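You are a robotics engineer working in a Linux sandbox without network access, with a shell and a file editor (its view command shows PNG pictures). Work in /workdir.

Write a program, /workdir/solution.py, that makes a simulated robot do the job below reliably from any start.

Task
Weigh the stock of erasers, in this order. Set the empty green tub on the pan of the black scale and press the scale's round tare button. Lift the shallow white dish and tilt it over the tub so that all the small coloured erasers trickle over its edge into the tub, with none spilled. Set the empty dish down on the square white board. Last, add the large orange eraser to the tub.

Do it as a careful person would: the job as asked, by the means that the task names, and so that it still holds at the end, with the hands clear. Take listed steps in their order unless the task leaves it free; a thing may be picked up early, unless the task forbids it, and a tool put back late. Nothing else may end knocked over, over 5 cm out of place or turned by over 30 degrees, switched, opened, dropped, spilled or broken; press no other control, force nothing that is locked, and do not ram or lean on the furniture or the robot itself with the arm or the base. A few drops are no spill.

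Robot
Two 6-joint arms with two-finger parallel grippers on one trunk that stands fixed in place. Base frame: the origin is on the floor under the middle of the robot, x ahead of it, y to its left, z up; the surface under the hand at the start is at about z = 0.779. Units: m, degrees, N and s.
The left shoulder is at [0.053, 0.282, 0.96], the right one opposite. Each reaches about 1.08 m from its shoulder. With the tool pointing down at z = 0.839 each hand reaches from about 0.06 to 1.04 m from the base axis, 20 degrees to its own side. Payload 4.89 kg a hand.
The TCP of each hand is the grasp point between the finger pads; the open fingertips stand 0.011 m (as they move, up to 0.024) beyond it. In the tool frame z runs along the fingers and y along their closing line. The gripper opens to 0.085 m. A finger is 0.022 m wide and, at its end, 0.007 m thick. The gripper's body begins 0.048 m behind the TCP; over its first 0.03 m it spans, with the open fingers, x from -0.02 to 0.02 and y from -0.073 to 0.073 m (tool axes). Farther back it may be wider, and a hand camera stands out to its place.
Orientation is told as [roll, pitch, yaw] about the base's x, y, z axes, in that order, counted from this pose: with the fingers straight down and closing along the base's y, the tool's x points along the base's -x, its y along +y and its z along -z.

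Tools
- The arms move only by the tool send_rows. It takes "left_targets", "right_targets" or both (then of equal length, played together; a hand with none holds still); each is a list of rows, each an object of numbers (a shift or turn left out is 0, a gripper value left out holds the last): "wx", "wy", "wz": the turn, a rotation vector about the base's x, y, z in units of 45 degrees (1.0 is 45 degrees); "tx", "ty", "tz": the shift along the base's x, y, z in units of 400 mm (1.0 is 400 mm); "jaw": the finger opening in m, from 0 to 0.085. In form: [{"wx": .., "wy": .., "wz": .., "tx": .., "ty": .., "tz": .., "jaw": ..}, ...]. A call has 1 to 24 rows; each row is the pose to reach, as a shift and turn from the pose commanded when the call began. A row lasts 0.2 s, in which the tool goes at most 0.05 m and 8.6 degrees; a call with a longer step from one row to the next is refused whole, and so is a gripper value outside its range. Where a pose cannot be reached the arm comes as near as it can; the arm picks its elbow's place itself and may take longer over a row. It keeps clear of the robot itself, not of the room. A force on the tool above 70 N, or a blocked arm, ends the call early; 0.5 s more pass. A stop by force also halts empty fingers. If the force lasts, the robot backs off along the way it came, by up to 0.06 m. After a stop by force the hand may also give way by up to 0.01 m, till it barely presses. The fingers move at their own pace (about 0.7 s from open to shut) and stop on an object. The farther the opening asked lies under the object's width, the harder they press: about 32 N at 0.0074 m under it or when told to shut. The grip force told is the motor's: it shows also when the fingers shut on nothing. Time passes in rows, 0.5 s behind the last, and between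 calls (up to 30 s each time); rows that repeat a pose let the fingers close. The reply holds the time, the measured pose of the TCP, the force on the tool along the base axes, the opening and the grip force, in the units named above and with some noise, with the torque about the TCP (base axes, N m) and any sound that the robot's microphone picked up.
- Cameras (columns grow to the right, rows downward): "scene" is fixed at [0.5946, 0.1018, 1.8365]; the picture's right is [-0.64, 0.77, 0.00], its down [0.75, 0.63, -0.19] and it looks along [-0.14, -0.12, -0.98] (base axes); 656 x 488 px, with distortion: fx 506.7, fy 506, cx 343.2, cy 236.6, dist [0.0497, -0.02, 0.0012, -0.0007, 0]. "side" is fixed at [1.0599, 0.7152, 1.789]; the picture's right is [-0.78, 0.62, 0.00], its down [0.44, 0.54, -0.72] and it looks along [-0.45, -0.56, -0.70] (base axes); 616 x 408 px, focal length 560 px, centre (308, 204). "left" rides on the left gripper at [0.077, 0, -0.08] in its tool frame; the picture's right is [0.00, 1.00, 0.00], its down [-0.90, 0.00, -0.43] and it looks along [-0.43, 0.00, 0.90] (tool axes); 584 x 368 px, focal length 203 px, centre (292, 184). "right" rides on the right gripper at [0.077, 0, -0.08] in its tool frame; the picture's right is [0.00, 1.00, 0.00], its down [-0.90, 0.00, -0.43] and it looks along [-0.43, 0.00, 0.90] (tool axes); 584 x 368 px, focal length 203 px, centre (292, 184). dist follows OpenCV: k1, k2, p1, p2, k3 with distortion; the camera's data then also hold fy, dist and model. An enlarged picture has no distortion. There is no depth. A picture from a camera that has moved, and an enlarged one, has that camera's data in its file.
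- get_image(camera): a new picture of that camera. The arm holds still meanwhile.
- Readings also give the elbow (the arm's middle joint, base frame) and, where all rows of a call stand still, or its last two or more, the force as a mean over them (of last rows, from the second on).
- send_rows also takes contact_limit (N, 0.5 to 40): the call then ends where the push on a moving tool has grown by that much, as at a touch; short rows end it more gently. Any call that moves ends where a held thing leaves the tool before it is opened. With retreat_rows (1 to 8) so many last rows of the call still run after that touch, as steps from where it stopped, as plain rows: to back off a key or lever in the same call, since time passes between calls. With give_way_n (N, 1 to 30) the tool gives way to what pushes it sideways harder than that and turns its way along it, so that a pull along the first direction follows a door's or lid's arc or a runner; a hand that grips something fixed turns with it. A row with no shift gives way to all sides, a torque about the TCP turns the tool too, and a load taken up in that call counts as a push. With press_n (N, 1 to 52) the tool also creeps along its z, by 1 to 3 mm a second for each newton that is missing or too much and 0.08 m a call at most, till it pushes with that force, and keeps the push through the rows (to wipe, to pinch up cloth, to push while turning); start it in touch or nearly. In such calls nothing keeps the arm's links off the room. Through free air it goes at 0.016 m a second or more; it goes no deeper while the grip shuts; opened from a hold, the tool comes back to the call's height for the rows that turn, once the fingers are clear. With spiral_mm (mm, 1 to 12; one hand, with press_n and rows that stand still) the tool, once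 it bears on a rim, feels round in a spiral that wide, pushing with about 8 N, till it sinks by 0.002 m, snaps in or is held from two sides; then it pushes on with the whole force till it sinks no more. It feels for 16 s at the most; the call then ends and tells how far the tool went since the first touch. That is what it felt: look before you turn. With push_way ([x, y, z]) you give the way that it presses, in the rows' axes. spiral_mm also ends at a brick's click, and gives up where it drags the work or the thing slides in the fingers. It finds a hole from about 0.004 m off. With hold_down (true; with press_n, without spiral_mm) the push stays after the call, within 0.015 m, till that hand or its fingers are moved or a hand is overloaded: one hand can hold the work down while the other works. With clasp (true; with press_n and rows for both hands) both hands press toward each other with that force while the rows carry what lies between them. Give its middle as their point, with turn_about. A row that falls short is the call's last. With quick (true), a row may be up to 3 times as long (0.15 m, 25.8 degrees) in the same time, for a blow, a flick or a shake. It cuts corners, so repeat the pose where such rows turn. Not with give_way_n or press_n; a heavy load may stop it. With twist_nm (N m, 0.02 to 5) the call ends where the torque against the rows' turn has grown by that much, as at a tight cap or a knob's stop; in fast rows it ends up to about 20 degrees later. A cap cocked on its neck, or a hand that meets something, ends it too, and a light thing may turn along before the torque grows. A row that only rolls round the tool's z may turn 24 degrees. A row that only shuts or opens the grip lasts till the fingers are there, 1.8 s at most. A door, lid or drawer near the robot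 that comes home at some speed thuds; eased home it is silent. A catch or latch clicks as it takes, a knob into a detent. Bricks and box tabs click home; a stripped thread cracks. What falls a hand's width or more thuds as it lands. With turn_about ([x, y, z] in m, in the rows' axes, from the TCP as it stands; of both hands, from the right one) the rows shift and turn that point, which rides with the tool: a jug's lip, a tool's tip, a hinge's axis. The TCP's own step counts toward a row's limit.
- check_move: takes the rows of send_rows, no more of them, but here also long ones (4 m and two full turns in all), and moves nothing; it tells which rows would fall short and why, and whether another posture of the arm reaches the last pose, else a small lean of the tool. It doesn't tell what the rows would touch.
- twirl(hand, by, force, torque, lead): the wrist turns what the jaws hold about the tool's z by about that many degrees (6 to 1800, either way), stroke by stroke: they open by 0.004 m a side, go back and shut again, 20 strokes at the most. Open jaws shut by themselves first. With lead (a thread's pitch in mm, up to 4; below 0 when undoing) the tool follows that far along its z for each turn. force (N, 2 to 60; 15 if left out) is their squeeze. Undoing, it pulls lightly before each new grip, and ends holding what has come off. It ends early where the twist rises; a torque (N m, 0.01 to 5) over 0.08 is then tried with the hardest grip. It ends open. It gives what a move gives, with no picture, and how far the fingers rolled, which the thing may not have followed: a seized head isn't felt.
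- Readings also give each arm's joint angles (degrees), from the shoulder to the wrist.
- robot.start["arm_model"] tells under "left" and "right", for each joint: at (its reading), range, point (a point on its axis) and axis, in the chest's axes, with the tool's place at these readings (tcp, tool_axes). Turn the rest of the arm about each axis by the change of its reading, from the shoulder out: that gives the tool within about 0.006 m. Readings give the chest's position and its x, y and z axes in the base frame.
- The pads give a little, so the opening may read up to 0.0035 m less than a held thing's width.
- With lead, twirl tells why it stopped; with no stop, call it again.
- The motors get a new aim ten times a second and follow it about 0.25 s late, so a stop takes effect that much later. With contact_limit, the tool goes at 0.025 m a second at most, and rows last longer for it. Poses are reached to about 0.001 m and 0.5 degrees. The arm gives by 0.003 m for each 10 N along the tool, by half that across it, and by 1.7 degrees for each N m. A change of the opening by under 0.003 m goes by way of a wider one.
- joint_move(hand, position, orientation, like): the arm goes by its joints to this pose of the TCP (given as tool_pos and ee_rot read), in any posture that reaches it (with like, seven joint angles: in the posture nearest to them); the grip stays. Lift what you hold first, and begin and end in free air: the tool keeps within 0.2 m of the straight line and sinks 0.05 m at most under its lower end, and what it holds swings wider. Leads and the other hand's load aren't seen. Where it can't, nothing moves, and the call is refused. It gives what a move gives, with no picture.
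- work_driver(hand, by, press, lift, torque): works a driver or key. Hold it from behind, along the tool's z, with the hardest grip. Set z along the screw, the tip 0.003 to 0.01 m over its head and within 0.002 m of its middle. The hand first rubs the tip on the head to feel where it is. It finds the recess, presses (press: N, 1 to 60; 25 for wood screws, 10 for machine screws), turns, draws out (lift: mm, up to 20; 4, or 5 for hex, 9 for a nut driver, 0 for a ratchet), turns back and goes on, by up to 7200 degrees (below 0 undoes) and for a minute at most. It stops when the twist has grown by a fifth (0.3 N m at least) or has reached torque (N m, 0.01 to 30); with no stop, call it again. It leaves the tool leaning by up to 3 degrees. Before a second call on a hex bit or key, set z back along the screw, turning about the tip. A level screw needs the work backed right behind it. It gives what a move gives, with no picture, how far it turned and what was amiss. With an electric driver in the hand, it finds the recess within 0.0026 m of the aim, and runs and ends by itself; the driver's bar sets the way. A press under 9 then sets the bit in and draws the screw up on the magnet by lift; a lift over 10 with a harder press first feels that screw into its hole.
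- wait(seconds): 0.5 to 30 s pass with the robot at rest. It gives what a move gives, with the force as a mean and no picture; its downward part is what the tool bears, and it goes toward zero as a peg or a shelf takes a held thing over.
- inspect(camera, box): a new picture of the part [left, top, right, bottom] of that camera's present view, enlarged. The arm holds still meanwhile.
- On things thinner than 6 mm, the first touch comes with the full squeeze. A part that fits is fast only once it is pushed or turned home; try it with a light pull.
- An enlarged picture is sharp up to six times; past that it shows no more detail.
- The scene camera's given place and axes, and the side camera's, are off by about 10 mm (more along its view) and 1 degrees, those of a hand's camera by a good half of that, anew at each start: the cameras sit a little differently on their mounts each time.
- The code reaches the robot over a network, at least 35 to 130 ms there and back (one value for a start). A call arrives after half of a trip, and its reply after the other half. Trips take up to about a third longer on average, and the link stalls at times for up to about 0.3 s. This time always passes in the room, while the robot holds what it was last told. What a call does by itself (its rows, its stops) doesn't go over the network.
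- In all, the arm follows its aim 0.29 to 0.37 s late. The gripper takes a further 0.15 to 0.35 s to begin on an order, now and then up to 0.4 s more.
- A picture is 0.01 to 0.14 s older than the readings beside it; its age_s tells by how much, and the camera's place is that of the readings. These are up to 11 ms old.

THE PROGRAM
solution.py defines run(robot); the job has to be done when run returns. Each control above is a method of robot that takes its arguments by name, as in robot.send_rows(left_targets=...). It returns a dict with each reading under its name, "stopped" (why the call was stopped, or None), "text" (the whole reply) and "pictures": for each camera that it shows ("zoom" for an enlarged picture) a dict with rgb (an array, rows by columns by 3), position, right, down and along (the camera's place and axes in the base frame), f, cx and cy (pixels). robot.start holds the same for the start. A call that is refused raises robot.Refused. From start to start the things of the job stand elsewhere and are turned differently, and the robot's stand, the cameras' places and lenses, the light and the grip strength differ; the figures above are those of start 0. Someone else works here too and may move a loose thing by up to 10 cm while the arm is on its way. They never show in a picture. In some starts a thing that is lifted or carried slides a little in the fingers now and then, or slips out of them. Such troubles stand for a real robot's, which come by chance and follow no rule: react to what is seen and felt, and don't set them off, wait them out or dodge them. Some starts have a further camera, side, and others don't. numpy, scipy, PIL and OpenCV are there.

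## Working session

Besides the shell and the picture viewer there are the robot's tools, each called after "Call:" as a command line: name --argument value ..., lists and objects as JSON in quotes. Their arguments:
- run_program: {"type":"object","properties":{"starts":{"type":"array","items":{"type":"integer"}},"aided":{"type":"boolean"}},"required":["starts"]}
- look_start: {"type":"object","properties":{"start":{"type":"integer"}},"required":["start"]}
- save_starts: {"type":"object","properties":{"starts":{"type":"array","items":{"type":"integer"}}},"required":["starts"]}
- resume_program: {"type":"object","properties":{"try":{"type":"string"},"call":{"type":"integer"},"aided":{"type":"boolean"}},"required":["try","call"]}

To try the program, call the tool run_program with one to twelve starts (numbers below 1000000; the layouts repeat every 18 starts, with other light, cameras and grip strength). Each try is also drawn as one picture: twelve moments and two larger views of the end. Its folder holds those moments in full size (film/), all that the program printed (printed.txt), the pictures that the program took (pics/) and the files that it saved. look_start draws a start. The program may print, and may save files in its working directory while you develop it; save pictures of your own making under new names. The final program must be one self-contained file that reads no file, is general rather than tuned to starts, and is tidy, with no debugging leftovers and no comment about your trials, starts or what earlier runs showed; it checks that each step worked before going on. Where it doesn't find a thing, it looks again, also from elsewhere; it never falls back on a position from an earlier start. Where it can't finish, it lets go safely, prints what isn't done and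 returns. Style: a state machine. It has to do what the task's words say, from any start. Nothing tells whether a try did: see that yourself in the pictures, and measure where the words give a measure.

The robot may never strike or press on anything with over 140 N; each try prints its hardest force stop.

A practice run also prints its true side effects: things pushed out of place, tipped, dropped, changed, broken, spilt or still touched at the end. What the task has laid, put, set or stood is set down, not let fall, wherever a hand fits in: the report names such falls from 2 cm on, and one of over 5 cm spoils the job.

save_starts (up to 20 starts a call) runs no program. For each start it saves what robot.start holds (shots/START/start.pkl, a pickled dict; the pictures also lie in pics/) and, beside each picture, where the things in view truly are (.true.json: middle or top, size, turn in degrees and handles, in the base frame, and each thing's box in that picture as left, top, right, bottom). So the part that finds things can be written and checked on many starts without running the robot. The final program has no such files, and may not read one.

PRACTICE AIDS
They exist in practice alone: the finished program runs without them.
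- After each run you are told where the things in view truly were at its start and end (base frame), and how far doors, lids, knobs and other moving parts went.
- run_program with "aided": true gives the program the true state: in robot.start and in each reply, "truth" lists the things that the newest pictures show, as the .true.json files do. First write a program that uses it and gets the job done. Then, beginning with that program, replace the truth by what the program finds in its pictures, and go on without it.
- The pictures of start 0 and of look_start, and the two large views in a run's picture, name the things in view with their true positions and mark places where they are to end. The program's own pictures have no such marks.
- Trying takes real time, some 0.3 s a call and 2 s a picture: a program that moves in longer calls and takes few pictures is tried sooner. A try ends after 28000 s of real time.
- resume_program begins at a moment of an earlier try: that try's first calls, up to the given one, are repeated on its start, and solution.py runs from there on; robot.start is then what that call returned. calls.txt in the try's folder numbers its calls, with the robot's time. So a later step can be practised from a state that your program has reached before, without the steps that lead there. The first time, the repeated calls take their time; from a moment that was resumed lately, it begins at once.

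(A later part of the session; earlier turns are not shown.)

```bash
cd /workdir && cat src/d_things.py
```

```text
# ---------------------------------------------------------------- the things of the job
# Each thing's frame has x along its length and its origin in the middle of its top.

TUB_SIZE = np.array([0.115, 0.085, 0.055])
TUB_RIM = outline(0.115, 0.085, 0.012)[0]
TUB_BODY = np.r_[TUB_RIM, outline(0.099, 0.069, 0.009, -UP * 0.055)[0]]
TUB = Shape("green", 0.006, partial(silhouette, TUB_BODY))

DISH_SIZE = np.array([0.1, 0.075, 0.02])
DISH_BODY = np.r_[outline(0.1, 0.075, 0.012)[0], outline(0.1, 0.075, 0.012, -UP * 0.02)[0]]
DISH_RIM = outline(0.098, 0.073, 0.011)
DISH = Shape("light", 0.012, partial(ring, DISH_RIM, 0.0), ridge=True)

ERASER_SIZE = np.array([0.062, 0.022, 0.012])
ERASER_BODY = block((-0.031, -0.011, -0.012), (0.031, 0.011, 0))
BARE_END = np.array([(x, side * y, z) for x, side in product((0.014, 0.02, 0.026), (-1, 1))
                     for y, z in ((0.005, 0), (0.008, 0), (0.011, -0.004), (0.011, -0.008))])
BESIDE_SLEEVE = block((-0.025, 0.018, -0.012), (0.005, 0.021, -0.008))
SLEEVE_MIDDLE = np.array([-0.0105, 0, 0])
SLEEVE_EDGE = outline(0.0385, 0.0226, 0.0005, SLEEVE_MIDDLE, spacing=0.002)
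SLEEVE_SIDE_EDGE = tuple(part[SLEEVE_EDGE[0][:, 1] > 0.006] for part in SLEEVE_EDGE)
SLEEVE_COLOUR = (25, 10, 0.5, 0.3)
SLEEVE, SLEEVE_SIDE = (Shape("orange", 0.025, partial(ring, edge, 0.011 * (np.abs(edge[1][:, 1]) > 0.99)))
                       for edge in (SLEEVE_EDGE, SLEEVE_SIDE_EDGE))

ANY_ORANGE = (28, 14, 0.5, 0.2)
SMALL_ERASER_COLOURS = {"pink": (2, 18, 0.2, 0.25), "orange": (33, 9, 0.5, 0.3),
                        "green": (110, 20, 0.28, 0.25), "blue": (205, 25, 0.15, 0.25)}
BLEACHED_COLOURS = {"pale green": (105, 25, 0.12, 0.9), "pale blue": (200, 30, 0.05, 0.9)}

SCALE_SIZE = np.array([0.22, 0.168, 0.018])
PAN_MIDDLE = np.array([0.018, 0, 0])
DISPLAY_MIDDLE = np.array([-0.086, 0, 0])
BUTTON_TOP = np.array([-0.086, -0.055, 0.003])
BUTTON_PRESSED = 0.0008     # the height of a fingertip that holds the button down
ZERO_TEXT_WIDTH = 0.036     # a wider text on the display has a sign or a second digit
SCALE_EDGE = outline(0.22, 0.168, 0.02, spacing=0.008)
DISPLAY_EDGE = outline(0.026, 0.062, 0.0005, DISPLAY_MIDDLE, spacing=0.002)


def scale_lines(eye):
    body, display = ring(SCALE_EDGE, 0.014, eye), ring(DISPLAY_EDGE, 0.0, eye)
    return np.r_[body[0], display[0]], np.r_[-body[1], display[1]]


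SCALE = Shape("light", 0.04, scale_lines)
DISPLAY = Shape("light", 0.04, partial(ring, DISPLAY_EDGE, 0.0))

BOARD_SIZE = np.array([0.305, 0.305, 0.006])
BOARD = Shape("light", 0.02, partial(ring, outline(*BOARD_SIZE[:2], 0.001, spacing=0.008), 0.0))

TRAY_SIZE = np.array([0.279, 0.15, 0.035])
TRAY_BODY = block(TRAY_SIZE * [-0.5, -0.5, -1], TRAY_SIZE * [0.5, 0.5, 0])
TRAY = Shape("brown", 0.01, partial(silhouette, TRAY_BODY))

WORK_MIDDLE = np.array([0.65, 0.0, 0.0])


def work_area(height, cell):
    return Grid.around(WORK_MIDDLE + UP * height, 0.6, cell)


def mosaic(views, images, grid):
    """The mean of one image a view on the grid, and 0 where no view reaches."""
    seen = np.array([view.sample(view.open, grid.points()) > 0.9 for view in views])
    values = np.array([view.sample(image, grid.points()) for view, image in zip(views, images)])
    return ((values * seen).sum(0) / np.maximum(seen.sum(0), 1)).astype(np.float32)


def find_scale(views, height):
    """A black slab with a pale desk round it and a light display at one end."""
    grid = work_area(height, 0.004)
    border, body = outline(0.24, 0.188, 0.03)[0], outline(0.2, 0.148, 0.01)[0]
    display = outline(0.012, 0.046, 0.001, DISPLAY_MIDDLE)[0]
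    weights = np.r_[np.ones(len(border)), -np.ones(len(body)), np.ones(len(display))]
    pale = mosaic(views, [2 * view.pale() - 1 for view in views], grid)
    guesses = sweep(grid, pale, np.r_[border, body, display], weights, range(0, 360, 5))
    scale = best_fit(views, SCALE, guesses, ANY_HEIGHT, reach=6, seen=0.4)
    return scale and fit(views, DISPLAY, scale, np.array([0.01, 0.01, 0.01, 0, 0, 0]), reach=3).pose


def shows_zero(view, scale):
    """Whether the text on the scale's display is as short as a zero's, or None where it can't be made out."""
    along, across = np.meshgrid(np.arange(-0.027, 0.0271, 0.0005), np.arange(-0.007, 0.0071, 0.0005))
    points = scale.place(DISPLAY_MIDDLE + np.stack([across, along, np.zeros_like(along)], -1))
    light = view.sample(view.channels["light"], points)
    ink = (ndimage.grey_closing(light, (1, 21)) - light).max(0)
    if view.sample(view.open, points).min() < 0.9 or ink.max() < 0.1:
        return None
    return np.ptp(along[0, ink > 0.3 * ink.max()]) < ZERO_TEXT_WIDTH


def find_board(views, desk):
    """A square that is lighter just inside its edge than just outside."""
    grid = work_area(desk + 0.02, 0.004)
    relief = mosaic(views, [np.clip(detail(view.channels["light"], 4), -0.02, 0.02) for view in views], grid)
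    border, body = (outline(*BOARD_SIZE[:2] + margin, 0.001)[0] for margin in (0.012, -0.012))
    weights = np.r_[-np.ones(len(border)), np.ones(len(body))]
    guesses = sweep(grid, relief, np.r_[border, body], weights, range(0, 90, 2))
    return best_fit(views, BOARD, guesses, ANY_HEIGHT, reach=5, seen=0.3, agree=0.6)


def find_tray(views, board):
    """The brown pencil tray at the board's level. One end overhangs the desk, so a thing can get under it."""
    grid = work_area(board.height + TRAY_SIZE[2], 0.004)
    brown = mosaic(views, [np.float32(view.channels["brown"] > 0.05) for view in views], grid)
    border, body = (outline(*TRAY_SIZE[:2] + margin, 0.001)[0] for margin in (0.05, -0.02))
    weights = np.r_[-np.ones(len(border)), np.ones(len(body))]
    guesses = sweep(grid, brown, np.r_[border, body], weights, range(0, 180, 3))
    return best_fit(views, TRAY, guesses, LEVEL, reach=8, seen=0.3, agree=0.5)


def find_tub(view, floor):
    grid = work_area(floor + TUB_SIZE[2] / 2, 0.003)
    green = view.sample(view.channels["green"] * view.open, grid.points()) > 0.03
    guesses = [Pose.level(middle + UP * TUB_SIZE[2] / 2, yaw)
               for middle in blobs(grid, green, 0.003, 0.08)[:2] for yaw in (0, 45, 90, 135)]
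    return best_fit([view], TUB, guesses, ANY_HEIGHT, reach=40, seen=0.6, agree=0.8)


def find_small_erasers(view, floor):
    """The colour and place of each patch of a small eraser's colour and size."""
    grid = work_area(floor + 0.008, 0.0015)
    maps = {name: view.sample(view.open * view.tinted(*colour), grid.points()) > 0.5
            for name, colour in (SMALL_ERASER_COLOURS | BLEACHED_COLOURS).items()}
    return [(name, middle) for name, mask in maps.items() for middle in blobs(grid, mask, 0.00015, 0.0011)]


def find_dish(view, desk, near):
    """A light rim within a hand's breadth of the given place: on the desk, on something low, or propped on it."""
    rim, wall = DISH_RIM[0], outline(0.088, 0.063, 0.006)[0]
    weights = np.r_[np.ones(len(rim)), np.full(len(wall), -0.5)]
    guesses = []
    for rise in (0, 0.012, 0.025):
        grid = Grid.around([*near[:2], desk + rise + DISH_SIZE[2]], 0.16, 0.0015)
        pale, light = (view.sample(image, grid.points()) for image in (view.pale(), view.channels["light"]))
        ridges = np.clip(detail(light, 3), 0, 0.03) * pale
        guesses += [guess for guess in sweep(grid, ridges, np.r_[rim, wall], weights, range(0, 180, 4))
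                    if grid.read(pale, guess.place(rim), 0).mean() > 0.6]
    dish = best_fit([view], DISH, guesses, ANY_TILT, reach=7, seen=0.6, agree=0.85)
    return dish if dish is not None and view.mean(view.pale(), dish.place(rim)) > 0.88 else None


def find_full_dish(view, desk):
    """The dish, near the place where the most colours of small erasers come together."""
    patches = find_small_erasers(view, desk)
    spots = np.array([middle for _, middle in patches])
    company = [len({name for name, middle in patches if np.linalg.norm(middle - spot) < 0.08}) for spot in spots]
    dish = find_dish(view, desk, spots[np.argmax(company)]) if patches else None
    return dish if dish is not None and inside(dish, DISH_SIZE, spots).any() else None


def sleeve_guesses(view, grid):
    """Poses of the eraser on the orange patches that fit its sleeve best, each turned both ways."""
    orange = view.sample(view.channels["orange"] * view.open * view.tinted(*SLEEVE_COLOUR), grid.points())
    body = np.concatenate([outline(0.032, width, 0.001)[0] for width in (0.004, 0.014)])
    border = outline(0.05, 0.036, 0.001)[0]
    weights = np.r_[np.ones(len(body)), -np.ones(len(border))]
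    return [(middle + UP * ERASER_SIZE[2] / 2).nudged([0, 0, 0, 0, 0, yaw]).nudged([*-SLEEVE_MIDDLE, 0, 0, 0])
            for middle in sweep(grid, orange, np.r_[body, border], weights, range(0, 180, 10)) for yaw in (0, 180)]


def whiteness(view, points, hidden=None):
    """How white and shaded the points look, or the value for hidden ones."""
    visible, pale, white, light = (view.sample(image, points[None])[0] for image in
                                   (view.open, view.pale(), view.channels["white"], view.channels["light"]))
    if visible.mean() < (0.7 if hidden is None else 0.35):
        return hidden
    return white[pale > 0.5].mean() + 0.4 * light[pale > 0.5].std() if (pale > 0.5).sum() > visible.sum() / 2 else -1


def toward_white_end(view, pose, bare=BARE_END, hidden=None):
    """The sleeve's pose with x toward the end where the bare points look whiter and more shaded than the desk."""
    ends = [pose, pose.nudged([*2 * SLEEVE_MIDDLE, 0, 0, 180])]
    scores = [whiteness(view, end.place(bare * [1, side, 1]), hidden) for end, side in zip(ends, (1, -1))]
    return ends[np.argmax(scores)] if None not in scores and np.ptp(scores) > 0.04 else None


def find_eraser(view, floor):
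    """An orange sleeve with a white end sticking out of it."""
    guesses = sleeve_guesses(view, work_area(floor + ERASER_SIZE[2] / 2, 0.002))
    sleeves = (best_fit([view], SLEEVE, [guess], LEVEL, reach=10, seen=0.8, agree=0.85) for guess in guesses)
    return next(filter(None, (toward_white_end(view, sleeve) for sleeve in sleeves if sleeve)), None)


def find_eraser_part(view, desk, near):
    """An eraser near the given place that is partly hidden, or shows only one long side as when it lies on edge."""
    guesses = sleeve_guesses(view, Grid.around([*near[:2], desk + ERASER_SIZE[2] / 2], 0.15, 0.002))
    kinds = ((SLEEVE, 0.0, 0.4, BARE_END), (SLEEVE_SIDE, -0.005, 0.9, BARE_END[BARE_END[:, 1] > 0]))
    for (shape, inset, seen, bare), guess in product(kinds, guesses):
        pose = best_fit([view], shape, [guess.nudged([0, inset, 0, 0, 0, 0])], LEVEL, reach=6, seen=seen, agree=0.85)
        beside = pose and pose.place(BESIDE_SLEEVE)
        if pose and view.mean(view.pale() + view.colourless() > 0, beside) > 0.8:
            pose = toward_white_end(view, pose, bare, hidden=whiteness(view, beside, hidden=-1) + 0.06)
            if pose:
                return pose
    return None


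def colour_area(view, tub, colour):
    """How much of the tub's floor looks this colour."""
    grid = Grid.around(tub.at - UP * (TUB_SIZE[2] - 0.012), 0.07, 0.001)
    tinted = view.tinted(*colour) & view.shadow(tub.place(TUB_RIM))
    patches = ndimage.binary_opening(view.sample(view.open * tinted, grid.points()) > 0.5, np.ones((6, 6)))
    return patches.sum() * grid.cell ** 2


def inside(pose, size, points, margin=0.0):
    """Which points lie over or under the thing's outline, widened by the margin."""
    return (np.abs(pose.inverse().place(points)[..., :2]) < size[:2] / 2 + margin).all(-1)
```

```bash
cd /workdir && cat src/e_plan.py src/f_arm.py
```

```text
# ---------------------------------------------------------------- grips and the room they need

@dataclass(frozen=True, eq=False)
class Grip:
    hand: Pose                  # the tool in the thing's frame
    hover: Pose                 # where it waits before, with the thing in plain view
    entry: Pose                 # where its straight way in begins
    opening: float              # the fingers' gap on the way in
    squeeze: float              # the gap asked for while holding
    width: float                # the gap that shows that the thing is held
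    cost: float                 # the cheapest grip is tried first
    shyness: float              # what it costs to come close to other things


def wall_grips(size, depth, slant, opening, width, leans):
    """Pinch the middle of one wall from above, slanted as the wall is, with the fingertips so deep under the rim."""
    for quarter, side, (cost, lean) in product(range(4), (-90, 90), enumerate(leans)):
        out = heading(90 * quarter)
        at = out * (size[quarter % 2] - width) / 2 + UP * (fingertip(0) - depth)
        hand = Pose(at, turn(np.cross(UP, out) * slant) @ Pose.tool(at, 90 * quarter + side, lean).axes)
        yield Grip(hand, hand + UP * 0.075, hand + UP * 0.075, opening, 0.0, width, 2 * cost, shyness=10)


def pouring_grips():
    """Span the dish from its rear end with a low hand, so that it can pour over its front end."""
    for lean, cost in ((55, 0), (40, 2)):
        hand = Pose.tool([-0.025, 0, -0.001], 180, lean)
        yield Grip(hand, hand + [-0.03, 0, 0.04], hand + UP * 0.04, 0.085, 0.06, DISH_SIZE[1], cost, shyness=0)


def eraser_grips():
    """Span the eraser with the fingertips just off the desk: across it, also rolled, or along it, also by one side."""
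    for quarter, lean, variant in product(range(4), (-20, -5, 10), (0, -1, 1)):
        along, ahead = quarter % 2, heading(90 * quarter)
        roll, shift = (0, 0.009 * variant) if along else (10 * variant, 0)
        width = ERASER_SIZE[1 - along]
        opening = width + 0.012
        hand = Pose(np.zeros(3), turn(ahead * roll) @ Pose.tool(np.zeros(3), 90 * quarter, lean).axes)
        between_pads = hand.place(UP * (fingertip(width) - 0.008)) * [1, 1, 0]
        lowest = min(hand.place(np.concatenate(gripper_parts(gap)))[:, 2].min() for gap in (width, opening))
        hand += ahead * shift - between_pads + UP * (0.0025 - ERASER_SIZE[2] - lowest)
        cost = 2 * along + (lean + 20) / 30 + 3 * abs(variant)
        yield Grip(hand, hand.nudged([-0.02, 0, -0.09, 0, 0, 0]), hand.nudged([0, 0, -0.075, 0, 0, 0]),
                   opening, 0.0, width, cost, shyness=20)


@dataclass(frozen=True, eq=False)
class Thing:
    name: str
    size: np.ndarray
    body: np.ndarray
    shape: Shape
    ends_alike: bool


THE_TUB = Thing("tub", TUB_SIZE, TUB_BODY, TUB, ends_alike=True)
THE_DISH = Thing("dish", DISH_SIZE, DISH_BODY, DISH, ends_alike=True)
THE_ERASER = Thing("large eraser", ERASER_SIZE, ERASER_BODY, SLEEVE, ends_alike=False)

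TUB_GRIPS = tuple(wall_grips(TUB_SIZE, depth=0.03, slant=5.5, opening=0.04, width=0.003, leans=(-25, -5)))
RIM_GRIPS = tuple(wall_grips(DISH_SIZE, depth=0.009, slant=0, opening=0.016, width=0.002, leans=(0,)))
POURING_GRIPS = tuple(pouring_grips())
ERASER_GRIPS = tuple(eraser_grips())


class Clutter:
    """The fixed things, and the space just over the desk that no picture has yet shown to be empty."""

    def __init__(self, views, desk, slabs):
        self.plane = work_area(desk, 0.005)
        patches, _ = ndimage.label(mosaic(views, [view.pale() for view in views], self.plane) > 0.7)
        largest = np.uint8(patches == np.argmax(np.bincount(patches.ravel())[1:]) + 1)
        self.desk_top = cv2.fillConvexPoly(np.float32(largest), cv2.convexHull(cv2.findNonZero(largest)), 1)
        self.solid = np.concatenate([slab.place(filled(size)) for slab, size in slabs])
        self.points = np.concatenate([self.plane.points() + UP * rise for rise in np.arange(0.005, 0.09, 0.005)])
        self.unknown = ~np.any([inside(slab, size, self.points, margin=0.015) for slab, size in slabs], 0)
        for view in views:
            self.carve(view)

    def carve(self, view):
        """A line of sight is free if it ends on the pale desk, or passes its edge and meets nothing coloured."""
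        eye = view.camera.at
        ends = eye + (self.points - eye) * (self.plane.corner[2] - eye[2]) / (self.points[..., 2:] - eye[2])
        pale = view.sample(cv2.erode(view.pale(), None), self.points)
        colourless = view.sample(cv2.erode(view.colourless(), None), self.points)
        self.unknown &= np.where(self.plane.read(self.desk_top, ends, 0) > 0.5, pale, colourless) < 0.5

    def around(self, thing, pose, others):
        """A search tree of all that may stand near the thing, with the other things' points."""
        unknown = self.points[self.unknown]
        points = np.concatenate([unknown[~inside(pose, thing.size, unknown, margin=0.012)], self.solid, *others])
        return cKDTree(points[np.linalg.norm(points - pose.at, axis=1) < 0.25])


def crowding(obstacles, hand, opening):
    """0 for a hand with room all round, 1 for one that touches, and more the deeper it is in the obstacles."""
    room = 0.015
    gaps = np.minimum(obstacles.query(hand.place(hand_points(opening)), distance_upper_bound=room)[0], room)
    return (1 - gaps.min() / room) ** 2 + np.sqrt((gaps < 0.003).mean() * 20)


def pouring(tub, tilt):
    """The dish tilted with its front edge just over the near half of the tub."""
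    lip = [-0.03, 0, 0.008 + DISH_SIZE[2] * max(0.0, np.cos(np.radians(tilt)))]
    return tub.nudged([*lip, 0, tilt, 0]).nudged([-DISH_SIZE[0] / 2, 0, 0, 0, 0, 0])


def dish_spots(view, board, shoulder):
    """Poses for the dish on the bare part of the board, those with room and near its middle first."""
    grid = Grid.around([0, 0, 0], BOARD_SIZE[0] / 2, 0.002)
    pale, white = (view.sample(image, board.place(grid.points())) for image in (view.pale(), view.channels["white"]))
    bare = (pale > 0.5) & (white > np.percentile(white, 65) - 0.14)
    room = ndimage.distance_transform_edt(np.pad(bare, 1))[1:-1, 1:-1] * grid.cell
    footprint = np.concatenate([outline(0.1 * share, 0.095 * share, 0.012 * share, spacing=0.01)[0]
                                for share in (1, 0.7, 0.4, 0.1)])
    spots = []
    for middle, swing in product(board.place(grid.points()[::5, ::5].reshape(-1, 3)), (85, 65, 45)):
        spot = Pose.level(middle + UP * DISH_SIZE[2], bearing(middle - shoulder) + swing)
        gap = grid.read(room, board.inverse().place(spot.place(footprint)), 0).min()
        away = 0.3 * np.linalg.norm(middle - board.at) + 0.05 * np.linalg.norm(middle - shoulder)
        if gap > 0.004:
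            spots.append((away + 0.0001 * abs(swing - 65) - min(gap, 0.01), spot))
    return [spot for _, spot in sorted(spots, key=lambda entry: entry[0])]


# ---------------------------------------------------------------- the arm

class Setback(Exception):
    """A step has not worked; the state machine decides how to go on."""


class Dropped(Setback):
    """The fingers do not hold what they should."""


def tilt_and_yaw(axes):
    """A tool's orientation as a yaw and then a tilt about x and y; blending these keeps the wrist unwound."""
    tilt = Rotation.align_vectors([axes[:, 2]], [-UP])[0].as_rotvec(degrees=True)
    return np.r_[tilt[:2], bearing((turn(-tilt) @ axes @ FINGERS_DOWN)[:, 0])]


def line(start, end, step, swing=7.0):
    """Poses from start to end, at most step metres and swing degrees apart."""
    first, last = tilt_and_yaw(start.axes), tilt_and_yaw(end.axes)
    count = int(np.ceil(max(np.linalg.norm(end.at - start.at) / step, np.linalg.norm(last - first) / swing, 1)))
    angles = np.linspace(first, last, count + 1)[1:]
    places = np.linspace(start.at, end.at, count + 1)[1:]
    return [Pose(at, turn([x, y, 0]) @ turn(UP * yaw) @ FINGERS_DOWN) for at, (x, y, yaw) in zip(places, angles)]


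class Arm:
    def __init__(self, robot, hand):
        self.robot, self.hand, self.reply = robot, hand, robot.start
        self.shoulder = np.add(robot.start["arm_model"][hand]["point"][0], robot.start["chest position"])

    @property
    def pose(self):
        axes = Rotation.from_euler("xyz", self.reply[self.hand + "_ee_rot"], degrees=True).as_matrix() @ FINGERS_DOWN
        return Pose(np.array(self.reply[self.hand + "_tool_pos"], float), axes)

    @property
    def opening(self):
        return self.reply[self.hand + "_grip_width"]

    def targets(self, start, poses, jaw=None):
        steps = [np.r_[(pose.at - start.at) / 0.4, turn_between(start.axes, pose.axes) / 45] for pose in poses]
        rows = [dict(zip(("tx", "ty", "tz", "wx", "wy", "wz"), step.tolist())) for step in steps]
        return {self.hand + "_targets": rows if jaw is None else [dict(row, jaw=float(jaw)) for row in rows]}

    def play(self, poses, jaw=None, contact_limit=None):
        """Run through the poses and come to rest; tells whether a touch ended the move early."""
        poses = [self.pose, *poses, poses[-1], poses[-1]]
        options = {"contact_limit": contact_limit} if contact_limit else {}
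        for first in range(0, len(poses) - 1, 24):
            self.reply = self.robot.send_rows(**self.targets(poses[first], poses[first + 1:first + 25], jaw), **options)
            stopped = self.reply["stopped"]
            if stopped and "left the tool" in stopped:
                raise Dropped("it slipped out of the fingers")
            if stopped and not contact_limit:
                raise Setback("the arm was stopped: " + stopped)
            if stopped:
                return True
        if not close_to(self.pose, poses[-1], 0.008, 4):
            raise Setback("the arm fell short of its aim")
        return False

    def route(self, goals, step, swing=7.0):
        return [pose for start, end in zip([self.pose, *goals], goals) for pose in line(start, end, step, swing)]

    def move(self, *goals, step=0.025, jaw=None):
        self.play(self.route(goals, step), jaw)

    def feel(self, goal, step=0.0015, force=3):
        """Creep toward the goal; tells whether something was touched on the way."""
        return self.play(self.route([goal], step), contact_limit=force)

    def set_jaw(self, opening):
        self.play([self.pose], jaw=opening)

    def reaches(self, goals):
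        check = self.robot.check_move(**self.targets(self.pose, self.route(goals, 0.3, 60)))
        return "every row is in reach" in check["text"]
```

```bash
cd /workdir && cat src/g_work.py
```

```text
# ---------------------------------------------------------------- seeing and handling things

ROUGH_DESK_HEIGHT = 0.77
TRAVEL_HEIGHT = 0.2         # of the empty hand over the desk
CARRY_HEIGHT = 0.021        # of a held thing over what it crosses
LOWEST_LEAN = 57            # of a hand that sets something down
WIDE_OPEN = 0.085
SEARCH_STANDS = [Pose.tool([x, y, 1.08], yaw) for x, y, yaw in
                 ((0.8, 0.2, 0), (0.55, 0.2, -45), (0.55, -0.1, -45), (0.75, -0.1, 0))]


class Workplace:
    """What is known of the desk, and the skills that the steps of the job share."""

    def __init__(self, robot):
        self.robot, self.arm = robot, Arm(robot, "left")
        self.mount, self.gains = np.zeros(6), np.ones(3)
        self.desk = ROUGH_DESK_HEIGHT
        self.scale = self.board = self.tray = self.clutter = None
        self.places = {}            # where each loose thing was last seen at rest
        self.homes = {}             # where it stood when the hand first came for it
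        self.failures = Counter()   # how often each grip has been tried in vain
        self.tub_is_empty = True
        self.held = self.grip = self.in_hand = None

    def picture(self):
        return self.robot.get_image(camera="left")["pictures"]["left"], self.arm.pose, self.arm.opening

    def look(self):
        view = View(*self.picture(), self.mount, self.gains)
        if self.held is None:
            self.clutter.carve(view)
        return view

    def raised(self, hand):
        """The hand lifted over everything on the desk, and set upright there if it leans far."""
        *tilt, yaw = tilt_and_yaw(hand.axes)
        lifted = hand.at_height(max(hand.height, self.desk + TRAVEL_HEIGHT))
        return lifted if np.hypot(*tilt) < 38 else Pose.tool(lifted.at, yaw)

    def way_to(self, goal):
        return [self.raised(self.arm.pose), self.raised(goal), goal]

    def travel(self, goal, jaw=WIDE_OPEN):
        if close_to(goal, self.arm.pose, 0.045, 15):
            self.arm.move(goal, jaw=jaw)
            return
        rise, *onward = self.way_to(goal)
        if rise.height > self.arm.pose.height + 0.003:
            self.arm.move(rise)
        self.arm.move(*onward, step=0.035, jaw=jaw)

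    def visit(self, stands):
        """A view from each of the stands that is within reach."""
        for stand in stands:
            if self.arm.reaches(self.way_to(stand)):
                self.travel(stand)
                yield self.look()

    def stands_over(self, point, height=TRAVEL_HEIGHT):
        """Hand poses from which the camera looks down on the point, from three sides."""
        outward = bearing(point - self.arm.shoulder)
        lean, beyond = (-15, -0.02) if np.linalg.norm((point - self.arm.shoulder)[:2]) > 0.8 else (0, 0.04)
        return [Pose.tool(point + heading(yaw) * beyond, yaw, lean).at_height(self.desk + height)
                for yaw in (outward, outward - 50, outward + 50)]

    def stands_by_tray(self):
        """Hand poses from which the camera looks in under the tray's end."""
        ends = [self.tray.place([TRAY_SIZE[0] / 2 + 0.04, side, 0.08]) for side in (0.02, -0.03)] if self.tray else []
        return [Pose.tool(end, wrap(self.tray.yaw + 180), -25) for end in ends]

    def way_out(self, thing, pose):
        """The shift along the desk that brings the thing out from under the tray."""
        body, margin = pose.place(thing.body), np.array([0.012, 0.03])
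        if not (self.tray and pose.height < self.board.height and inside(self.tray, TRAY_SIZE, body, margin).any()):
            return np.zeros(3)
        return self.tray.axes[:, 0] * (TRAY_SIZE[0] / 2 + margin[0] - self.tray.inverse().place(body)[:, 0].min())

    def floor_under(self, points, margin=0.0):
        """The height of the highest surface under or within the margin of the points."""
        slabs = ((self.scale, SCALE_SIZE), (self.board, BOARD_SIZE))
        return max([self.desk] + [slab.height for slab, size in slabs if inside(slab, size, points, margin).any()])

    def spot(self, thing, view):
        """The thing's pose at rest, if this view shows it."""
        known = self.places.get(thing)
        if thing is THE_TUB:
            pose = find_tub(view, self.scale.height)
        elif thing is THE_ERASER:
            if self.tray:
                view.cover(self.tray.place(TRAY_BODY), margin=1)
            pose = find_eraser(view, self.desk) or find_eraser(view, self.scale.height)
            pose = pose or (known and find_eraser_part(view, self.desk, known.at))
        else:
            pose = known and find_dish(view, self.desk, known.at)
            pose = pose or (find_full_dish(view, self.desk) if self.tub_is_empty else None)
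        if pose is None:
            return None
        eye, rest = view.camera.at, self.floor_under(pose.at) + thing.size[2]
        if thing is THE_ERASER or (abs(pose.height - rest) < 0.012 and pose.tilt < 6):
            pose = Pose.level(eye + (pose.at - eye) * (rest - eye[2]) / (pose.height - eye[2]), pose.yaw)
            pose = fit([view], thing.shape, pose, LEVEL, reach=3).pose
        elif thing is THE_DISH:
            pose = fit([view], DISH, pose, 3 * ANY_TILT, reach=3).pose
        if known and np.linalg.norm(pose.at - known.at) > 0.03:
            self.failures.clear()
        self.places[thing] = pose.facing(known.yaw) if known and thing.ends_alike else pose
        return self.places[thing]

    def search(self, thing):
        """Look for the thing from over its last place, then from all round the desk; returns the view that shows it."""
        over = self.stands_over(self.places[thing].at) if thing in self.places else []
        for view in self.visit(over + (self.stands_by_tray() if thing is THE_ERASER else []) + SEARCH_STANDS):
            if self.spot(thing, view):
                return view
        raise Setback(f"the {thing.name} is nowhere to be seen")

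    def locate(self, thing):
        """The thing's pose, as seen from here or else from elsewhere."""
        if not self.spot(thing, self.look()):
            self.search(thing)
        return self.places[thing]

    def choose_grip(self, thing, pose, grips):
        """The grip within reach that twists the wrist least and keeps best clear of what stands round the thing."""
        others = [place.place(np.concatenate([other.body * [1, 1, share] for share in (0.3, 0.6, 1)]))
                  for other, place in self.places.items() if other is not thing]
        obstacles, out = self.clutter.around(thing, pose, others), self.way_out(thing, pose)

        def cost(grip):
            hand = pose @ grip.hand
            twist = wrap(tilt_and_yaw(hand.axes)[2] - bearing(pose.at - self.arm.shoulder))
            kin = [other for other in self.failures if close_to(other.hand, grip.hand, 0.02, 45)]
            blame = self.failures[grip] + sum(self.failures[other] for other in kin)
            crowded = max(crowding(obstacles, hand + shift, grip.opening) for shift in (0, out))
            return grip.cost + (twist / 45) ** 2 + 3 * blame + grip.shyness * crowded

        for grip in sorted(grips, key=cost):
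            if self.arm.reaches(self.way_to(pose @ grip.hover) + [pose @ grip.hand]):
                return grip
        raise Setback(f"the {thing.name} is out of reach")

    def line_up(self, thing, grips):
        """Hover over the thing till it stays where it was seen; returns the grip to take it with."""
        pose = self.places.get(thing) or self.locate(thing)
        for _ in range(5):
            grip = self.choose_grip(thing, pose, grips)
            self.travel(pose @ grip.hover, grip.opening)
            planned, pose = pose, self.locate(thing)
            if close_to(pose, planned, 0.008, 8):
                return grip
        raise Setback(f"the {thing.name} does not stay where it was seen")

    def take(self, thing, grips):
        """Grip the thing, lift it a little and see how it sits."""
        grip = self.line_up(thing, grips)
        self.homes.setdefault(thing, self.places[thing])
        hand, out = self.places[thing] @ grip.hand, self.way_out(thing, self.places[thing])
        self.travel(self.places[thing] @ grip.entry, grip.opening)
        self.failures[grip] += 1
        if self.arm.feel(hand, step=0.004, force=4) and self.arm.pose.height > hand.height + 0.004:
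            raise Setback(f"the fingers met something on the way down to the {thing.name}")
        self.held, self.grip, self.in_hand = thing, grip, grip.hand.inverse()
        self.arm.set_jaw(grip.squeeze)
        self.check_width()
        self.failures.clear()
        if out.any():
            self.arm.feel(self.arm.pose + out + UP * 0.004, step=0.004, force=6)
        self.arm.move(self.arm.pose + UP * CARRY_HEIGHT, step=0.008)
        self.gauge()

    def check_width(self):
        if abs(self.arm.opening - self.grip.width) > max(0.0017, self.grip.width / 12):
            raise Dropped(f"the fingers are {self.arm.opening:.4f} apart, so the {self.held.name} is not held right")

    def gauge(self):
        """Measure how the held thing sits between the fingers; returns the view, with the thing covered."""
        view = self.look()
        self.check_width()
        closing = np.abs(self.grip.hand.axes[:, 1])
        freedom = np.r_[0.01 - 0.009 * closing, 0.5 + 8 * closing]
        slides = product((0, -0.01, 0.01), (0,), (0, -0.01, 0.01), (0,), (0, -12, 12), (0,))
        guesses = [self.arm.pose.nudged(slide) @ self.in_hand for slide in slides]
        pose = (best_fit([view], self.held.shape, guesses[:1], freedom, reach=8, seen=0.3, agree=0.93)
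                or best_fit([view], self.held.shape, guesses, freedom, reach=10, seen=0.3, agree=0.85))
        if pose is not None:
            self.in_hand = self.arm.pose.inverse() @ pose
        view.cover(self.held_pose.place(self.held.body))
        return view

    def follow_tub(self, view):
        """Update the tub's place from a view that shows only part of it; tells whether it was seen."""
        tub = self.places[THE_TUB]
        guesses = [tub + [x, y, 0] for x, y in product(np.arange(-0.09, 0.1, 0.03), repeat=2)]
        pose = (best_fit([view], TUB, [tub], SLIGHTLY, reach=8, seen=0.15, agree=0.8)
                or best_fit([view], TUB, guesses, np.maximum(LEVEL, SLIGHTLY), reach=30, seen=0.3, agree=0.85))
        if pose is not None and not close_to(pose, tub, 0.007, 5):
            self.places[THE_TUB] = pose.at_height(tub.height).facing(tub.yaw)
        return pose is not None

    @property
    def held_pose(self):
        return self.arm.pose @ self.in_hand

    def hand_for(self, pose):
        return pose @ self.in_hand.inverse()

    def carry(self, *poses, step=0.02):
        self.arm.move(*[self.hand_for(pose) for pose in poses], step=step)

    def easy_turn(self, goal):
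        """The goal, or the goal turned end for end, whichever twists the wrist less."""
        def twist(pose):
            yaw = tilt_and_yaw(self.hand_for(pose).axes)[2]
            return abs(yaw - tilt_and_yaw(self.arm.pose.axes)[2]) + 2 * abs(yaw + 15)
        return min(goal, goal.facing(goal.yaw + 180), key=twist)

    def touchdown(self, goal):
        """The held thing as it meets the goal: level, unless it has sagged more than the hand can make up for."""
        pose = goal.nudged([0, 0, 0, 0, max(0, 180 - self.hand_for(goal).tilt - LOWEST_LEAN), 0])
        return pose + UP * (goal.place(self.held.body)[:, 2].min() - pose.place(self.held.body)[:, 2].min())

    def set_down(self, goal):
        """Carry the held thing over the goal, lower it till it is felt to stand, and let go."""
        over = self.touchdown(goal) + UP * CARRY_HEIGHT
        crossed = self.floor_under(np.linspace(self.held_pose.at, goal.at), margin=self.held.size[0] / 2)
        height = max(self.held_pose.height, over.height + max(0, crossed - self.floor_under(goal.at)))
        self.carry(self.held_pose.at_height(height), over.at_height(height), over)
        self.gauge()
        self.carry(self.touchdown(goal) + UP * 0.01, step=0.008)
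        if not self.arm.feel(self.hand_for(self.touchdown(goal) + UP * -0.015)):
            raise Setback(f"nothing is felt under the {self.held.name}")
        self.let_go(self.grip.opening)

    def let_go(self, opening):
        """Open the fingers and draw them up and clear."""
        thing, self.held = self.held, None
        rest = self.floor_under(self.held_pose.at) + thing.size[2]
        self.places[thing] = Pose.level(self.held_pose.at, self.held_pose.yaw).at_height(rest)
        self.arm.set_jaw(opening)
        self.arm.move(self.arm.pose + UP * 0.075, step=0.015)
```

```bash
cd /workdir && cat src/h_job.py; cat dev_tail.py
```

```text
# ---------------------------------------------------------------- the job

class State(Enum):
    PARK = auto()
    SURVEY = auto()
    PLACE_TUB = auto()
    TARE = auto()
    TAKE_DISH = auto()
    POUR = auto()
    RETURN_DISH = auto()
    PUT_DISH = auto()
    CHECK_TUB = auto()
    ADD_ERASER = auto()
    CHECK_DISH = auto()
    DONE = auto()


class Step(Enum):
    TUB = "set the tub on the scale"
    TARE = "tare the scale"
    POUR = "pour the small erasers into the tub"
    DISH = "set the dish on the board"
    ERASER = "add the large eraser"


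MOST_VISITS = 8
SURVEY_STANDS = [Pose.tool([0.6, 0.1, 1.02]), Pose.tool([0.6, 0.1, 1.02], 70), Pose.tool([0.62, 0.1, 1.0], 0, -25),
                 Pose.tool([0.6, 0.1, 1.02], -70), Pose.tool([0.62, 0.1, 1.0], -80, 35),
                 Pose.tool([0.5, 0.05, 1.0], -90), Pose.tool([0.7, -0.08, 1.08], -20)]
PARKING_WAY = [Pose.tool([0.35, -0.55, 1.2]), Pose.tool([0.3, -0.7, 1.2])]
PAN_TOLERANCE = 0.018
LARGE_ERASER_AREA = 0.0008  # more orange than the small orange eraser can show


class Job(Workplace):
    """One method for each state; it returns the next state or raises a Setback."""

    def __init__(self, robot):
        super().__init__(robot)
        self.idle_arm = Arm(robot, "right")
        self.dish_is_full = True
        self.visits = Counter()
        self.done = set()
        self.spots = []         # for the empty dish
        self.colours = set()    # of the small erasers

    @property
    def pan(self):
        """The tub's pose in the middle of the pan: lengthwise across the arm's reach, as the dish will pour."""
        middle = self.scale.place(PAN_MIDDLE)
        return Pose.level(middle + UP * TUB_SIZE[2], bearing(middle - self.arm.shoulder) + 97)

    def tub_is_on_pan(self):
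        tub = self.places[THE_TUB].facing(self.pan.yaw)
        return close_to(tub, self.pan, PAN_TOLERANCE, 12 if self.dish_is_full else 90)

    def dish_is_home(self):
        home = self.homes.get(THE_DISH, self.places[THE_DISH])
        return close_to(self.places[THE_DISH].facing(home.yaw), home, 0.02, 10)

    def dish_is_on_board(self):
        dish = self.places[THE_DISH]
        return dish.tilt < 1 and inside(self.board, BOARD_SIZE, dish.place(DISH_BODY)).all()

    def park(self):
        self.idle_arm.move(*PARKING_WAY, step=0.04)
        return State.SURVEY

    def survey(self):
        """Calibrate the hand camera and find everything, from other stands each time."""
        shift = np.array([0.04, -0.03, 0.02]) * wrap(self.visits[State.SURVEY] - 1, 3)
        shots = []
        for stand in SURVEY_STANDS:
            if self.arm.reaches(self.way_to(stand + shift)):
                self.travel(stand + shift)
                shots.append(self.picture())
        views = [View(*shot) for shot in shots]
        self.gains = white_balance(views)
        self.mount, marks = mount_correction(views, (SURVEY_STANDS[0] + shift).at_height(self.desk + 0.01).at)
        if not marks:
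            raise Setback("the hand camera can't be calibrated")
        views = [View(*shot, self.mount, self.gains) for shot in shots]
        scale = find_scale(views, self.desk + SCALE_SIZE[2] / 2)
        board = scale and find_board(views, scale.height - SCALE_SIZE[2])
        if board is None:
            raise Setback("the scale or the board is not to be seen")
        self.scale, self.board, self.desk = scale, board, scale.height - SCALE_SIZE[2]
        tray = find_tray(views, board)
        self.tray = tray and tray.facing(bearing(scale.at - tray.at))
        slabs = [(scale, SCALE_SIZE), (board, np.r_[BOARD_SIZE[:2], board.height - self.desk]), (tray, TRAY_SIZE)]
        self.clutter = Clutter(views, self.desk, [(slab, size) for slab, size in slabs if slab])
        for thing in (THE_TUB, THE_DISH, THE_ERASER):
            any(self.spot(thing, view) for view in reversed(views))
        return State.PLACE_TUB

    def place_tub(self):
        self.done -= {Step.TUB, Step.TARE} if self.tub_is_empty else {Step.TUB}
        self.take(THE_TUB, TUB_GRIPS)
        if np.linalg.norm(self.held_pose.at - self.pan.at) > 0.15:
            over_board = Pose.level(self.board.at + UP * (TUB_SIZE[2] + CARRY_HEIGHT), self.held_pose.yaw)
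            self.carry(self.held_pose.at_height(over_board.height), over_board)
        self.set_down(self.easy_turn(self.pan))
        self.locate(THE_TUB)
        if not self.tub_is_on_pan():
            raise Setback("the tub does not stand in the middle of the pan")
        self.done.add(Step.TUB)
        if self.tub_is_empty:
            return State.TARE
        return State.TAKE_DISH if self.dish_is_full else State.CHECK_TUB

    def over_button(self, rise):
        return Pose.tool(self.scale.place(BUTTON_TOP) + UP * (fingertip(0) + rise), wrap(self.scale.yaw, 180))

    def press_button(self):
        """Press till the button bottoms out, which also tells the scale's exact height; tells whether it clicked."""
        self.travel(self.over_button(0.085), jaw=0.0)
        if self.arm.feel(self.over_button(0.008), step=0.005):
            raise Setback("something is in the way of the tare button")
        touched = self.arm.feel(self.over_button(-0.008), force=4 + self.visits[State.TARE])
        clicked = "click" in self.arm.reply["text"]
        if touched and clicked:
            self.scale = self.scale.at_height(self.arm.pose.height - fingertip(0) - BUTTON_PRESSED)
            self.desk = self.scale.height - SCALE_SIZE[2]
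        self.arm.move(self.over_button(0.085))
        return clicked

    def tare(self):
        self.travel(self.over_button(0.085), jaw=0.0)
        view = self.look()
        if not self.follow_tub(view):
            self.search(THE_TUB)
        if not self.tub_is_on_pan():
            return State.PLACE_TUB
        view.cover(self.places[THE_TUB].place(TUB_BODY))
        scale = best_fit([view], SCALE, [self.scale], LEVEL, reach=5, seen=0.3, agree=0.5)
        if scale is None or not close_to(scale, self.scale, 0.012, 6):
            return State.SURVEY
        if Step.TARE in self.done and shows_zero(view, self.scale):
            return State.TAKE_DISH
        self.done.discard(Step.TARE)
        self.scale = fit([view], DISPLAY, self.scale, np.array([0.01, 0.01, 0, 0, 0, 0]), reach=4).pose
        clicked = self.press_button()
        zero = shows_zero(self.look(), self.scale)
        self.search(THE_TUB)
        if not self.tub_is_on_pan():
            return State.PLACE_TUB
        if not (clicked if zero is None else zero):
            raise Setback("the scale does not show zero")
        self.done.add(Step.TARE)
        return State.TAKE_DISH

    def take_dish(self):
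        if not self.spots:
            views = self.visit(self.stands_over(self.board.at, height=0.28))
            self.spots = next(filter(None, (dish_spots(view, self.board, self.arm.shoulder) for view in views)), [])
        if not self.spots:
            raise Setback("there is no room for the dish on the board")
        dish = self.places.get(THE_DISH) or self.locate(THE_DISH)
        self.places[THE_DISH] = dish.facing(bearing(dish.at - self.arm.shoulder) + 110)
        self.take(THE_DISH, POURING_GRIPS if self.dish_is_full else RIM_GRIPS)
        return State.POUR if self.dish_is_full else State.PUT_DISH

    def tilt_dish(self, tub, start, end, step):
        tilts = np.linspace(start, end, int(np.ceil(abs(end - start) / step)) + 1)
        hands = [self.hand_for(pouring(tub, tilt)) for tilt in tilts]
        self.arm.play(self.arm.route(hands[:1], 0.01) + hands[1:])

    def erasers_in_dish(self, view):
        within = view.shadow(self.held_pose.place(DISH_RIM[0] * 0.94))
        return {name for name, colour in SMALL_ERASER_COLOURS.items() if (view.tinted(*colour) & within).sum() > 200}

    def pour(self):
        """Tilt the dish by stages, and past the point where the erasers slide only if dish and tub sit right."""
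        colours = self.erasers_in_dish(self.gauge())
        self.colours |= colours
        if not colours and not self.tub_is_empty:
            self.dish_is_full = False
            return State.PUT_DISH
        tilt, tub = 0, self.places[THE_TUB].facing(self.pan.yaw)
        self.places[THE_TUB] = tub
        self.carry(self.held_pose.at_height(pouring(tub, 0).height + 0.005), step=0.012)
        self.carry(pouring(tub, 0).nudged([-0.04, 0, 0, 0, 0, 0]), pouring(tub, 0))
        for goal in (0, 36, 72):
            self.tilt_dish(tub, tilt, goal, 5)
            tilt, view = goal, self.gauge()
            secure = close_to(self.in_hand, self.grip.hand.inverse(), 0.014, 14)
            if not (secure and self.follow_tub(view) and close_to(self.places[THE_TUB], tub, 0.012, 8)):
                self.tilt_dish(tub, tilt, 0, 6)
                return State.RETURN_DISH
        steepest = 120 if self.tub_is_empty else 130
        self.tub_is_empty = False
        for goal in (88, 102, steepest):
            self.tilt_dish(tub, tilt, goal, 2)
            tilt = goal
            self.gauge()
        self.tilt_dish(tub, tilt, 0, 6)
        return State.POUR

    def return_dish(self):
        """Bring the full dish back to where it first stood, from the hand or from where it has come to lie."""
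        if self.held is None:
            self.search(THE_DISH)
            if not self.dish_is_home():
                self.take(THE_DISH, RIM_GRIPS)
        if self.held is not None:
            self.set_down(self.easy_turn(self.homes[THE_DISH]))
            self.locate(THE_DISH)
        if not self.dish_is_home():
            raise Setback("the dish does not stand where it stood at first")
        self.search(THE_TUB)
        if not self.tub_is_on_pan():
            return State.PLACE_TUB
        return State.TARE if self.tub_is_empty else State.TAKE_DISH

    def reaches_spot(self, spot):
        hand = self.hand_for(self.touchdown(spot))
        return self.arm.reaches([hand + UP * 0.08, hand + UP * -0.015, hand + UP * 0.08, self.raised(hand)])

    def put_dish(self):
        spot = next(filter(self.reaches_spot, self.spots[:200:4]), None)
        if spot is None:
            raise Setback("no bare part of the board is within reach")
        self.set_down(spot)
        self.locate(THE_DISH)
        if not self.dish_is_on_board():
            raise Setback("the dish does not stand wholly on the board")
        self.done.add(Step.DISH)
        return State.CHECK_TUB

    def check_tub(self):
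        """See that the tub is on the pan and what lies in it."""
        first = self.search(THE_TUB)
        if not self.tub_is_on_pan():
            return State.PLACE_TUB
        tub, seen = self.places[THE_TUB], set()
        for view in chain([first], self.visit(self.stands_over(tub.at)[1:])):
            seen |= {name for name, colour in SMALL_ERASER_COLOURS.items() if colour_area(view, tub, colour) > 0.00006}
            if seen >= self.colours:
                self.done.add(Step.POUR)
            if self.visits[State.ADD_ERASER] and colour_area(view, tub, ANY_ORANGE) > LARGE_ERASER_AREA:
                self.done.add(Step.ERASER)
            if Step.POUR in self.done and (Step.ERASER in self.done or not self.visits[State.ADD_ERASER]):
                break
        return State.CHECK_DISH if Step.ERASER in self.done else State.ADD_ERASER

    def in_tub(self, rise, shift=0.0):
        """The held eraser over the tub's floor, turned so that the fingers open along the tub."""
        tub = self.places[THE_TUB]
        yaw = tub.yaw + (90 if self.grip.width < ERASER_SIZE[0] else 0)
        return self.easy_turn(Pose.level(tub.place([shift, 0, rise + ERASER_SIZE[2] - TUB_SIZE[2]]), yaw))

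    def lower_into_tub(self):
        """Feel down to the small erasers; where one stands high, try beside it before settling for its top."""
        over = TUB_SIZE[2] + 0.01
        for shift, depth in ((0, 0.015), (0.016, 0.015), (-0.016, 0.015), (0, 0.002)):
            self.carry(self.in_tub(over, shift))
            self.arm.feel(self.hand_for(self.in_tub(0.013, shift)), step=0.0025)
            if self.held_pose.height < self.places[THE_TUB].height - depth:
                return
            self.carry(self.in_tub(over, shift))
        raise Setback("the hand does not fit into the tub")

    def add_eraser(self):
        self.search(THE_ERASER)
        self.take(THE_ERASER, ERASER_GRIPS)
        clear = TUB_SIZE[2] + 0.025
        self.carry(self.held_pose.at_height(self.in_tub(clear).height), step=0.015)
        for _ in range(4):
            planned = self.in_tub(clear)
            self.carry(planned)
            if not self.follow_tub(self.gauge()):
                raise Setback("the tub is not under the hand")
            if close_to(self.in_tub(clear), planned, 0.008, 8):
                break
        self.lower_into_tub()
        self.let_go(self.grip.width + 0.009)
        return State.CHECK_TUB

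    def check_dish(self):
        self.search(THE_DISH)
        if self.dish_is_on_board():
            return State.DONE
        self.done.discard(Step.DISH)
        return State.TAKE_DISH

    def put_back(self):
        self.set_down(self.places[self.held])

    def put_down_here(self):
        rest = self.floor_under(self.held_pose.at) + self.held.size[2]
        self.arm.feel(self.arm.pose + UP * (rest - 0.01 - self.held_pose.height), step=0.003)
        self.let_go(self.grip.opening)

    def free_hand(self, setback):
        """Put what the hand still holds back where it was taken, or failing that down where it is."""
        for way in (self.put_back, self.put_down_here, None):
            try:
                if self.held is None:
                    self.arm.move(self.raised(self.arm.pose))
                elif way is None or isinstance(setback, Dropped):
                    self.let_go(self.grip.opening)
                else:
                    way()
                return
            except (Setback, self.robot.Refused) as further:
                setback = further

    def after_setback(self, state):
        if state in (State.TAKE_DISH, State.POUR, State.PUT_DISH):
            return State.RETURN_DISH if self.dish_is_full else State.TAKE_DISH
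        return State.CHECK_TUB if state is State.ADD_ERASER else state

    def work(self):
        actions = {State.PARK: self.park, State.SURVEY: self.survey, State.PLACE_TUB: self.place_tub,
                   State.TARE: self.tare, State.TAKE_DISH: self.take_dish, State.POUR: self.pour,
                   State.RETURN_DISH: self.return_dish, State.PUT_DISH: self.put_dish, State.CHECK_TUB: self.check_tub,
                   State.ADD_ERASER: self.add_eraser, State.CHECK_DISH: self.check_dish}
        state = State.PARK
        while state is not State.DONE and self.visits[state] < MOST_VISITS:
            self.visits[state] += 1
            try:
                state = actions[state]()
            except (Setback, self.robot.Refused) as setback:
                print(f"{state.name}: {setback}")
                self.free_hand(setback)
                state = self.after_setback(state)
        self.free_hand(None)
        missing = [step.value for step in Step if step not in self.done]
        print("Not done: " + "; ".join(missing) if missing else "Done.")


def run(robot):
    Job(robot).work()


# ---- development logging
import pickle as _pk, traceback as _tb, time as _tm
_LOG, _TXT, _JOB = [], [], [None]
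def _say(*a):
    j = _JOB[0]
    _TXT.append("%6.1f " % (j.arm.reply.get("clock", 0) if j else 0) + " ".join(str(x) for x in a))
def _p(p):
    return None if p is None else "%s y%.0f t%.0f" % (np.round(p.at, 4).tolist(), p.yaw, p.tilt)
class _Robot:
    def __init__(s, r): s._r = r
    def __getattr__(s, n):
        a = getattr(s._r, n)
        if n not in ("get_image", "send_rows", "check_move", "inspect"): return a
        def call(**k):
            r = a(**k); j = _JOB[0]
            if n == "get_image":
                _LOG.append(dict(tag=j.tag, cam=k["camera"], pic=r["pictures"][k["camera"]], truth=r.get("truth", []), mount=j.mount, gains=j.gains, held=j.held and j.held.name, in_hand=j.held and (j.in_hand.at, j.in_hand.axes),
                                 last={x: v for x, v in j.arm.reply.items() if x not in ("pictures", "truth", "text", "arm_model")}))
                _say("   pic", len(_LOG) - 1, *["%s %s y%s t%s;" % (t["name"][-6:], t.get("centre"), t.get("yaw"), t.get("tilt")) for t in r.get("truth", []) if t["name"] in ("small parts tub", "eraser dish", "eraser")])
            elif n == "send_rows":
                heard = [l for l in r["text"].split("\n") if "heard" in l]
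                if r["stopped"] or heard: _say("   stop", (r["stopped"] or "")[:70], heard, r["left_tool_pos"], r["left_force"])
            elif "every row" not in r["text"]: _say("   check", r["text"][:160].replace("\n", " "))
            return r
        return call
def _wrap(name, show):
    f = getattr(Job, name)
    def g(self, *a, **k):
        if show is None: self.tag = name; _say("==", name)
        r = f(self, *a, **k)
        if show is not None: _say("  ", name, show(self, r, *a))
        return r
    setattr(Job, name, g)
for _s in State:
    if hasattr(Job, _s.name.lower()): _wrap(_s.name.lower(), None)
_wrap("spot", lambda s, r, t, v: (t.name, _p(r)))
_wrap("choose_grip", lambda s, r, t, p, g: (t.name, len(g), g.index(r), np.round(tilt_and_yaw((p @ r.hand).axes)).tolist()))
_wrap("gauge", lambda s, r: (_p(s.held_pose), "slide", np.round((s.in_hand.at - s.grip.hand.inverse().at) * 1000).tolist(), np.round(turn_between(s.grip.hand.inverse().axes, s.in_hand.axes)).tolist(), s.arm.opening))
_wrap("follow_tub", lambda s, r, v: (r, _p(s.places[THE_TUB])))
_wrap("erasers_in_dish", lambda s, r, v: sorted(r))
_wrap("free_hand", lambda s, r, e: (repr(e),))
_ca = colour_area
def colour_area(v, t, c):
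    r = _ca(v, t, c); _say("   area", c[0], round(r * 1e6)); return r
_dtw = shows_zero
def shows_zero(*a):
    r = _dtw(*a); _say("   display", r); return r
_mc = mount_correction
def mount_correction(*a):
    r = _mc(*a); _say("   mount", np.round(r[0], 4).tolist(), r[1]); return r
def run(robot):
    j = _JOB[0] = Job(_Robot(robot)); j.tag = ""
    try:
        j.work()
    except Exception:
        _say(_tb.format_exc()); print(_tb.format_exc()[-600:])
    finally:
        _say("scale", _p(j.scale), "board", _p(j.board), "visits", {k.name: v for k, v in j.visits.items() if v > 1})
        _pk.dump(_LOG, open("log.pkl", "wb")); open("log.txt", "w").write("\n".join(_TXT) + "\n")
```

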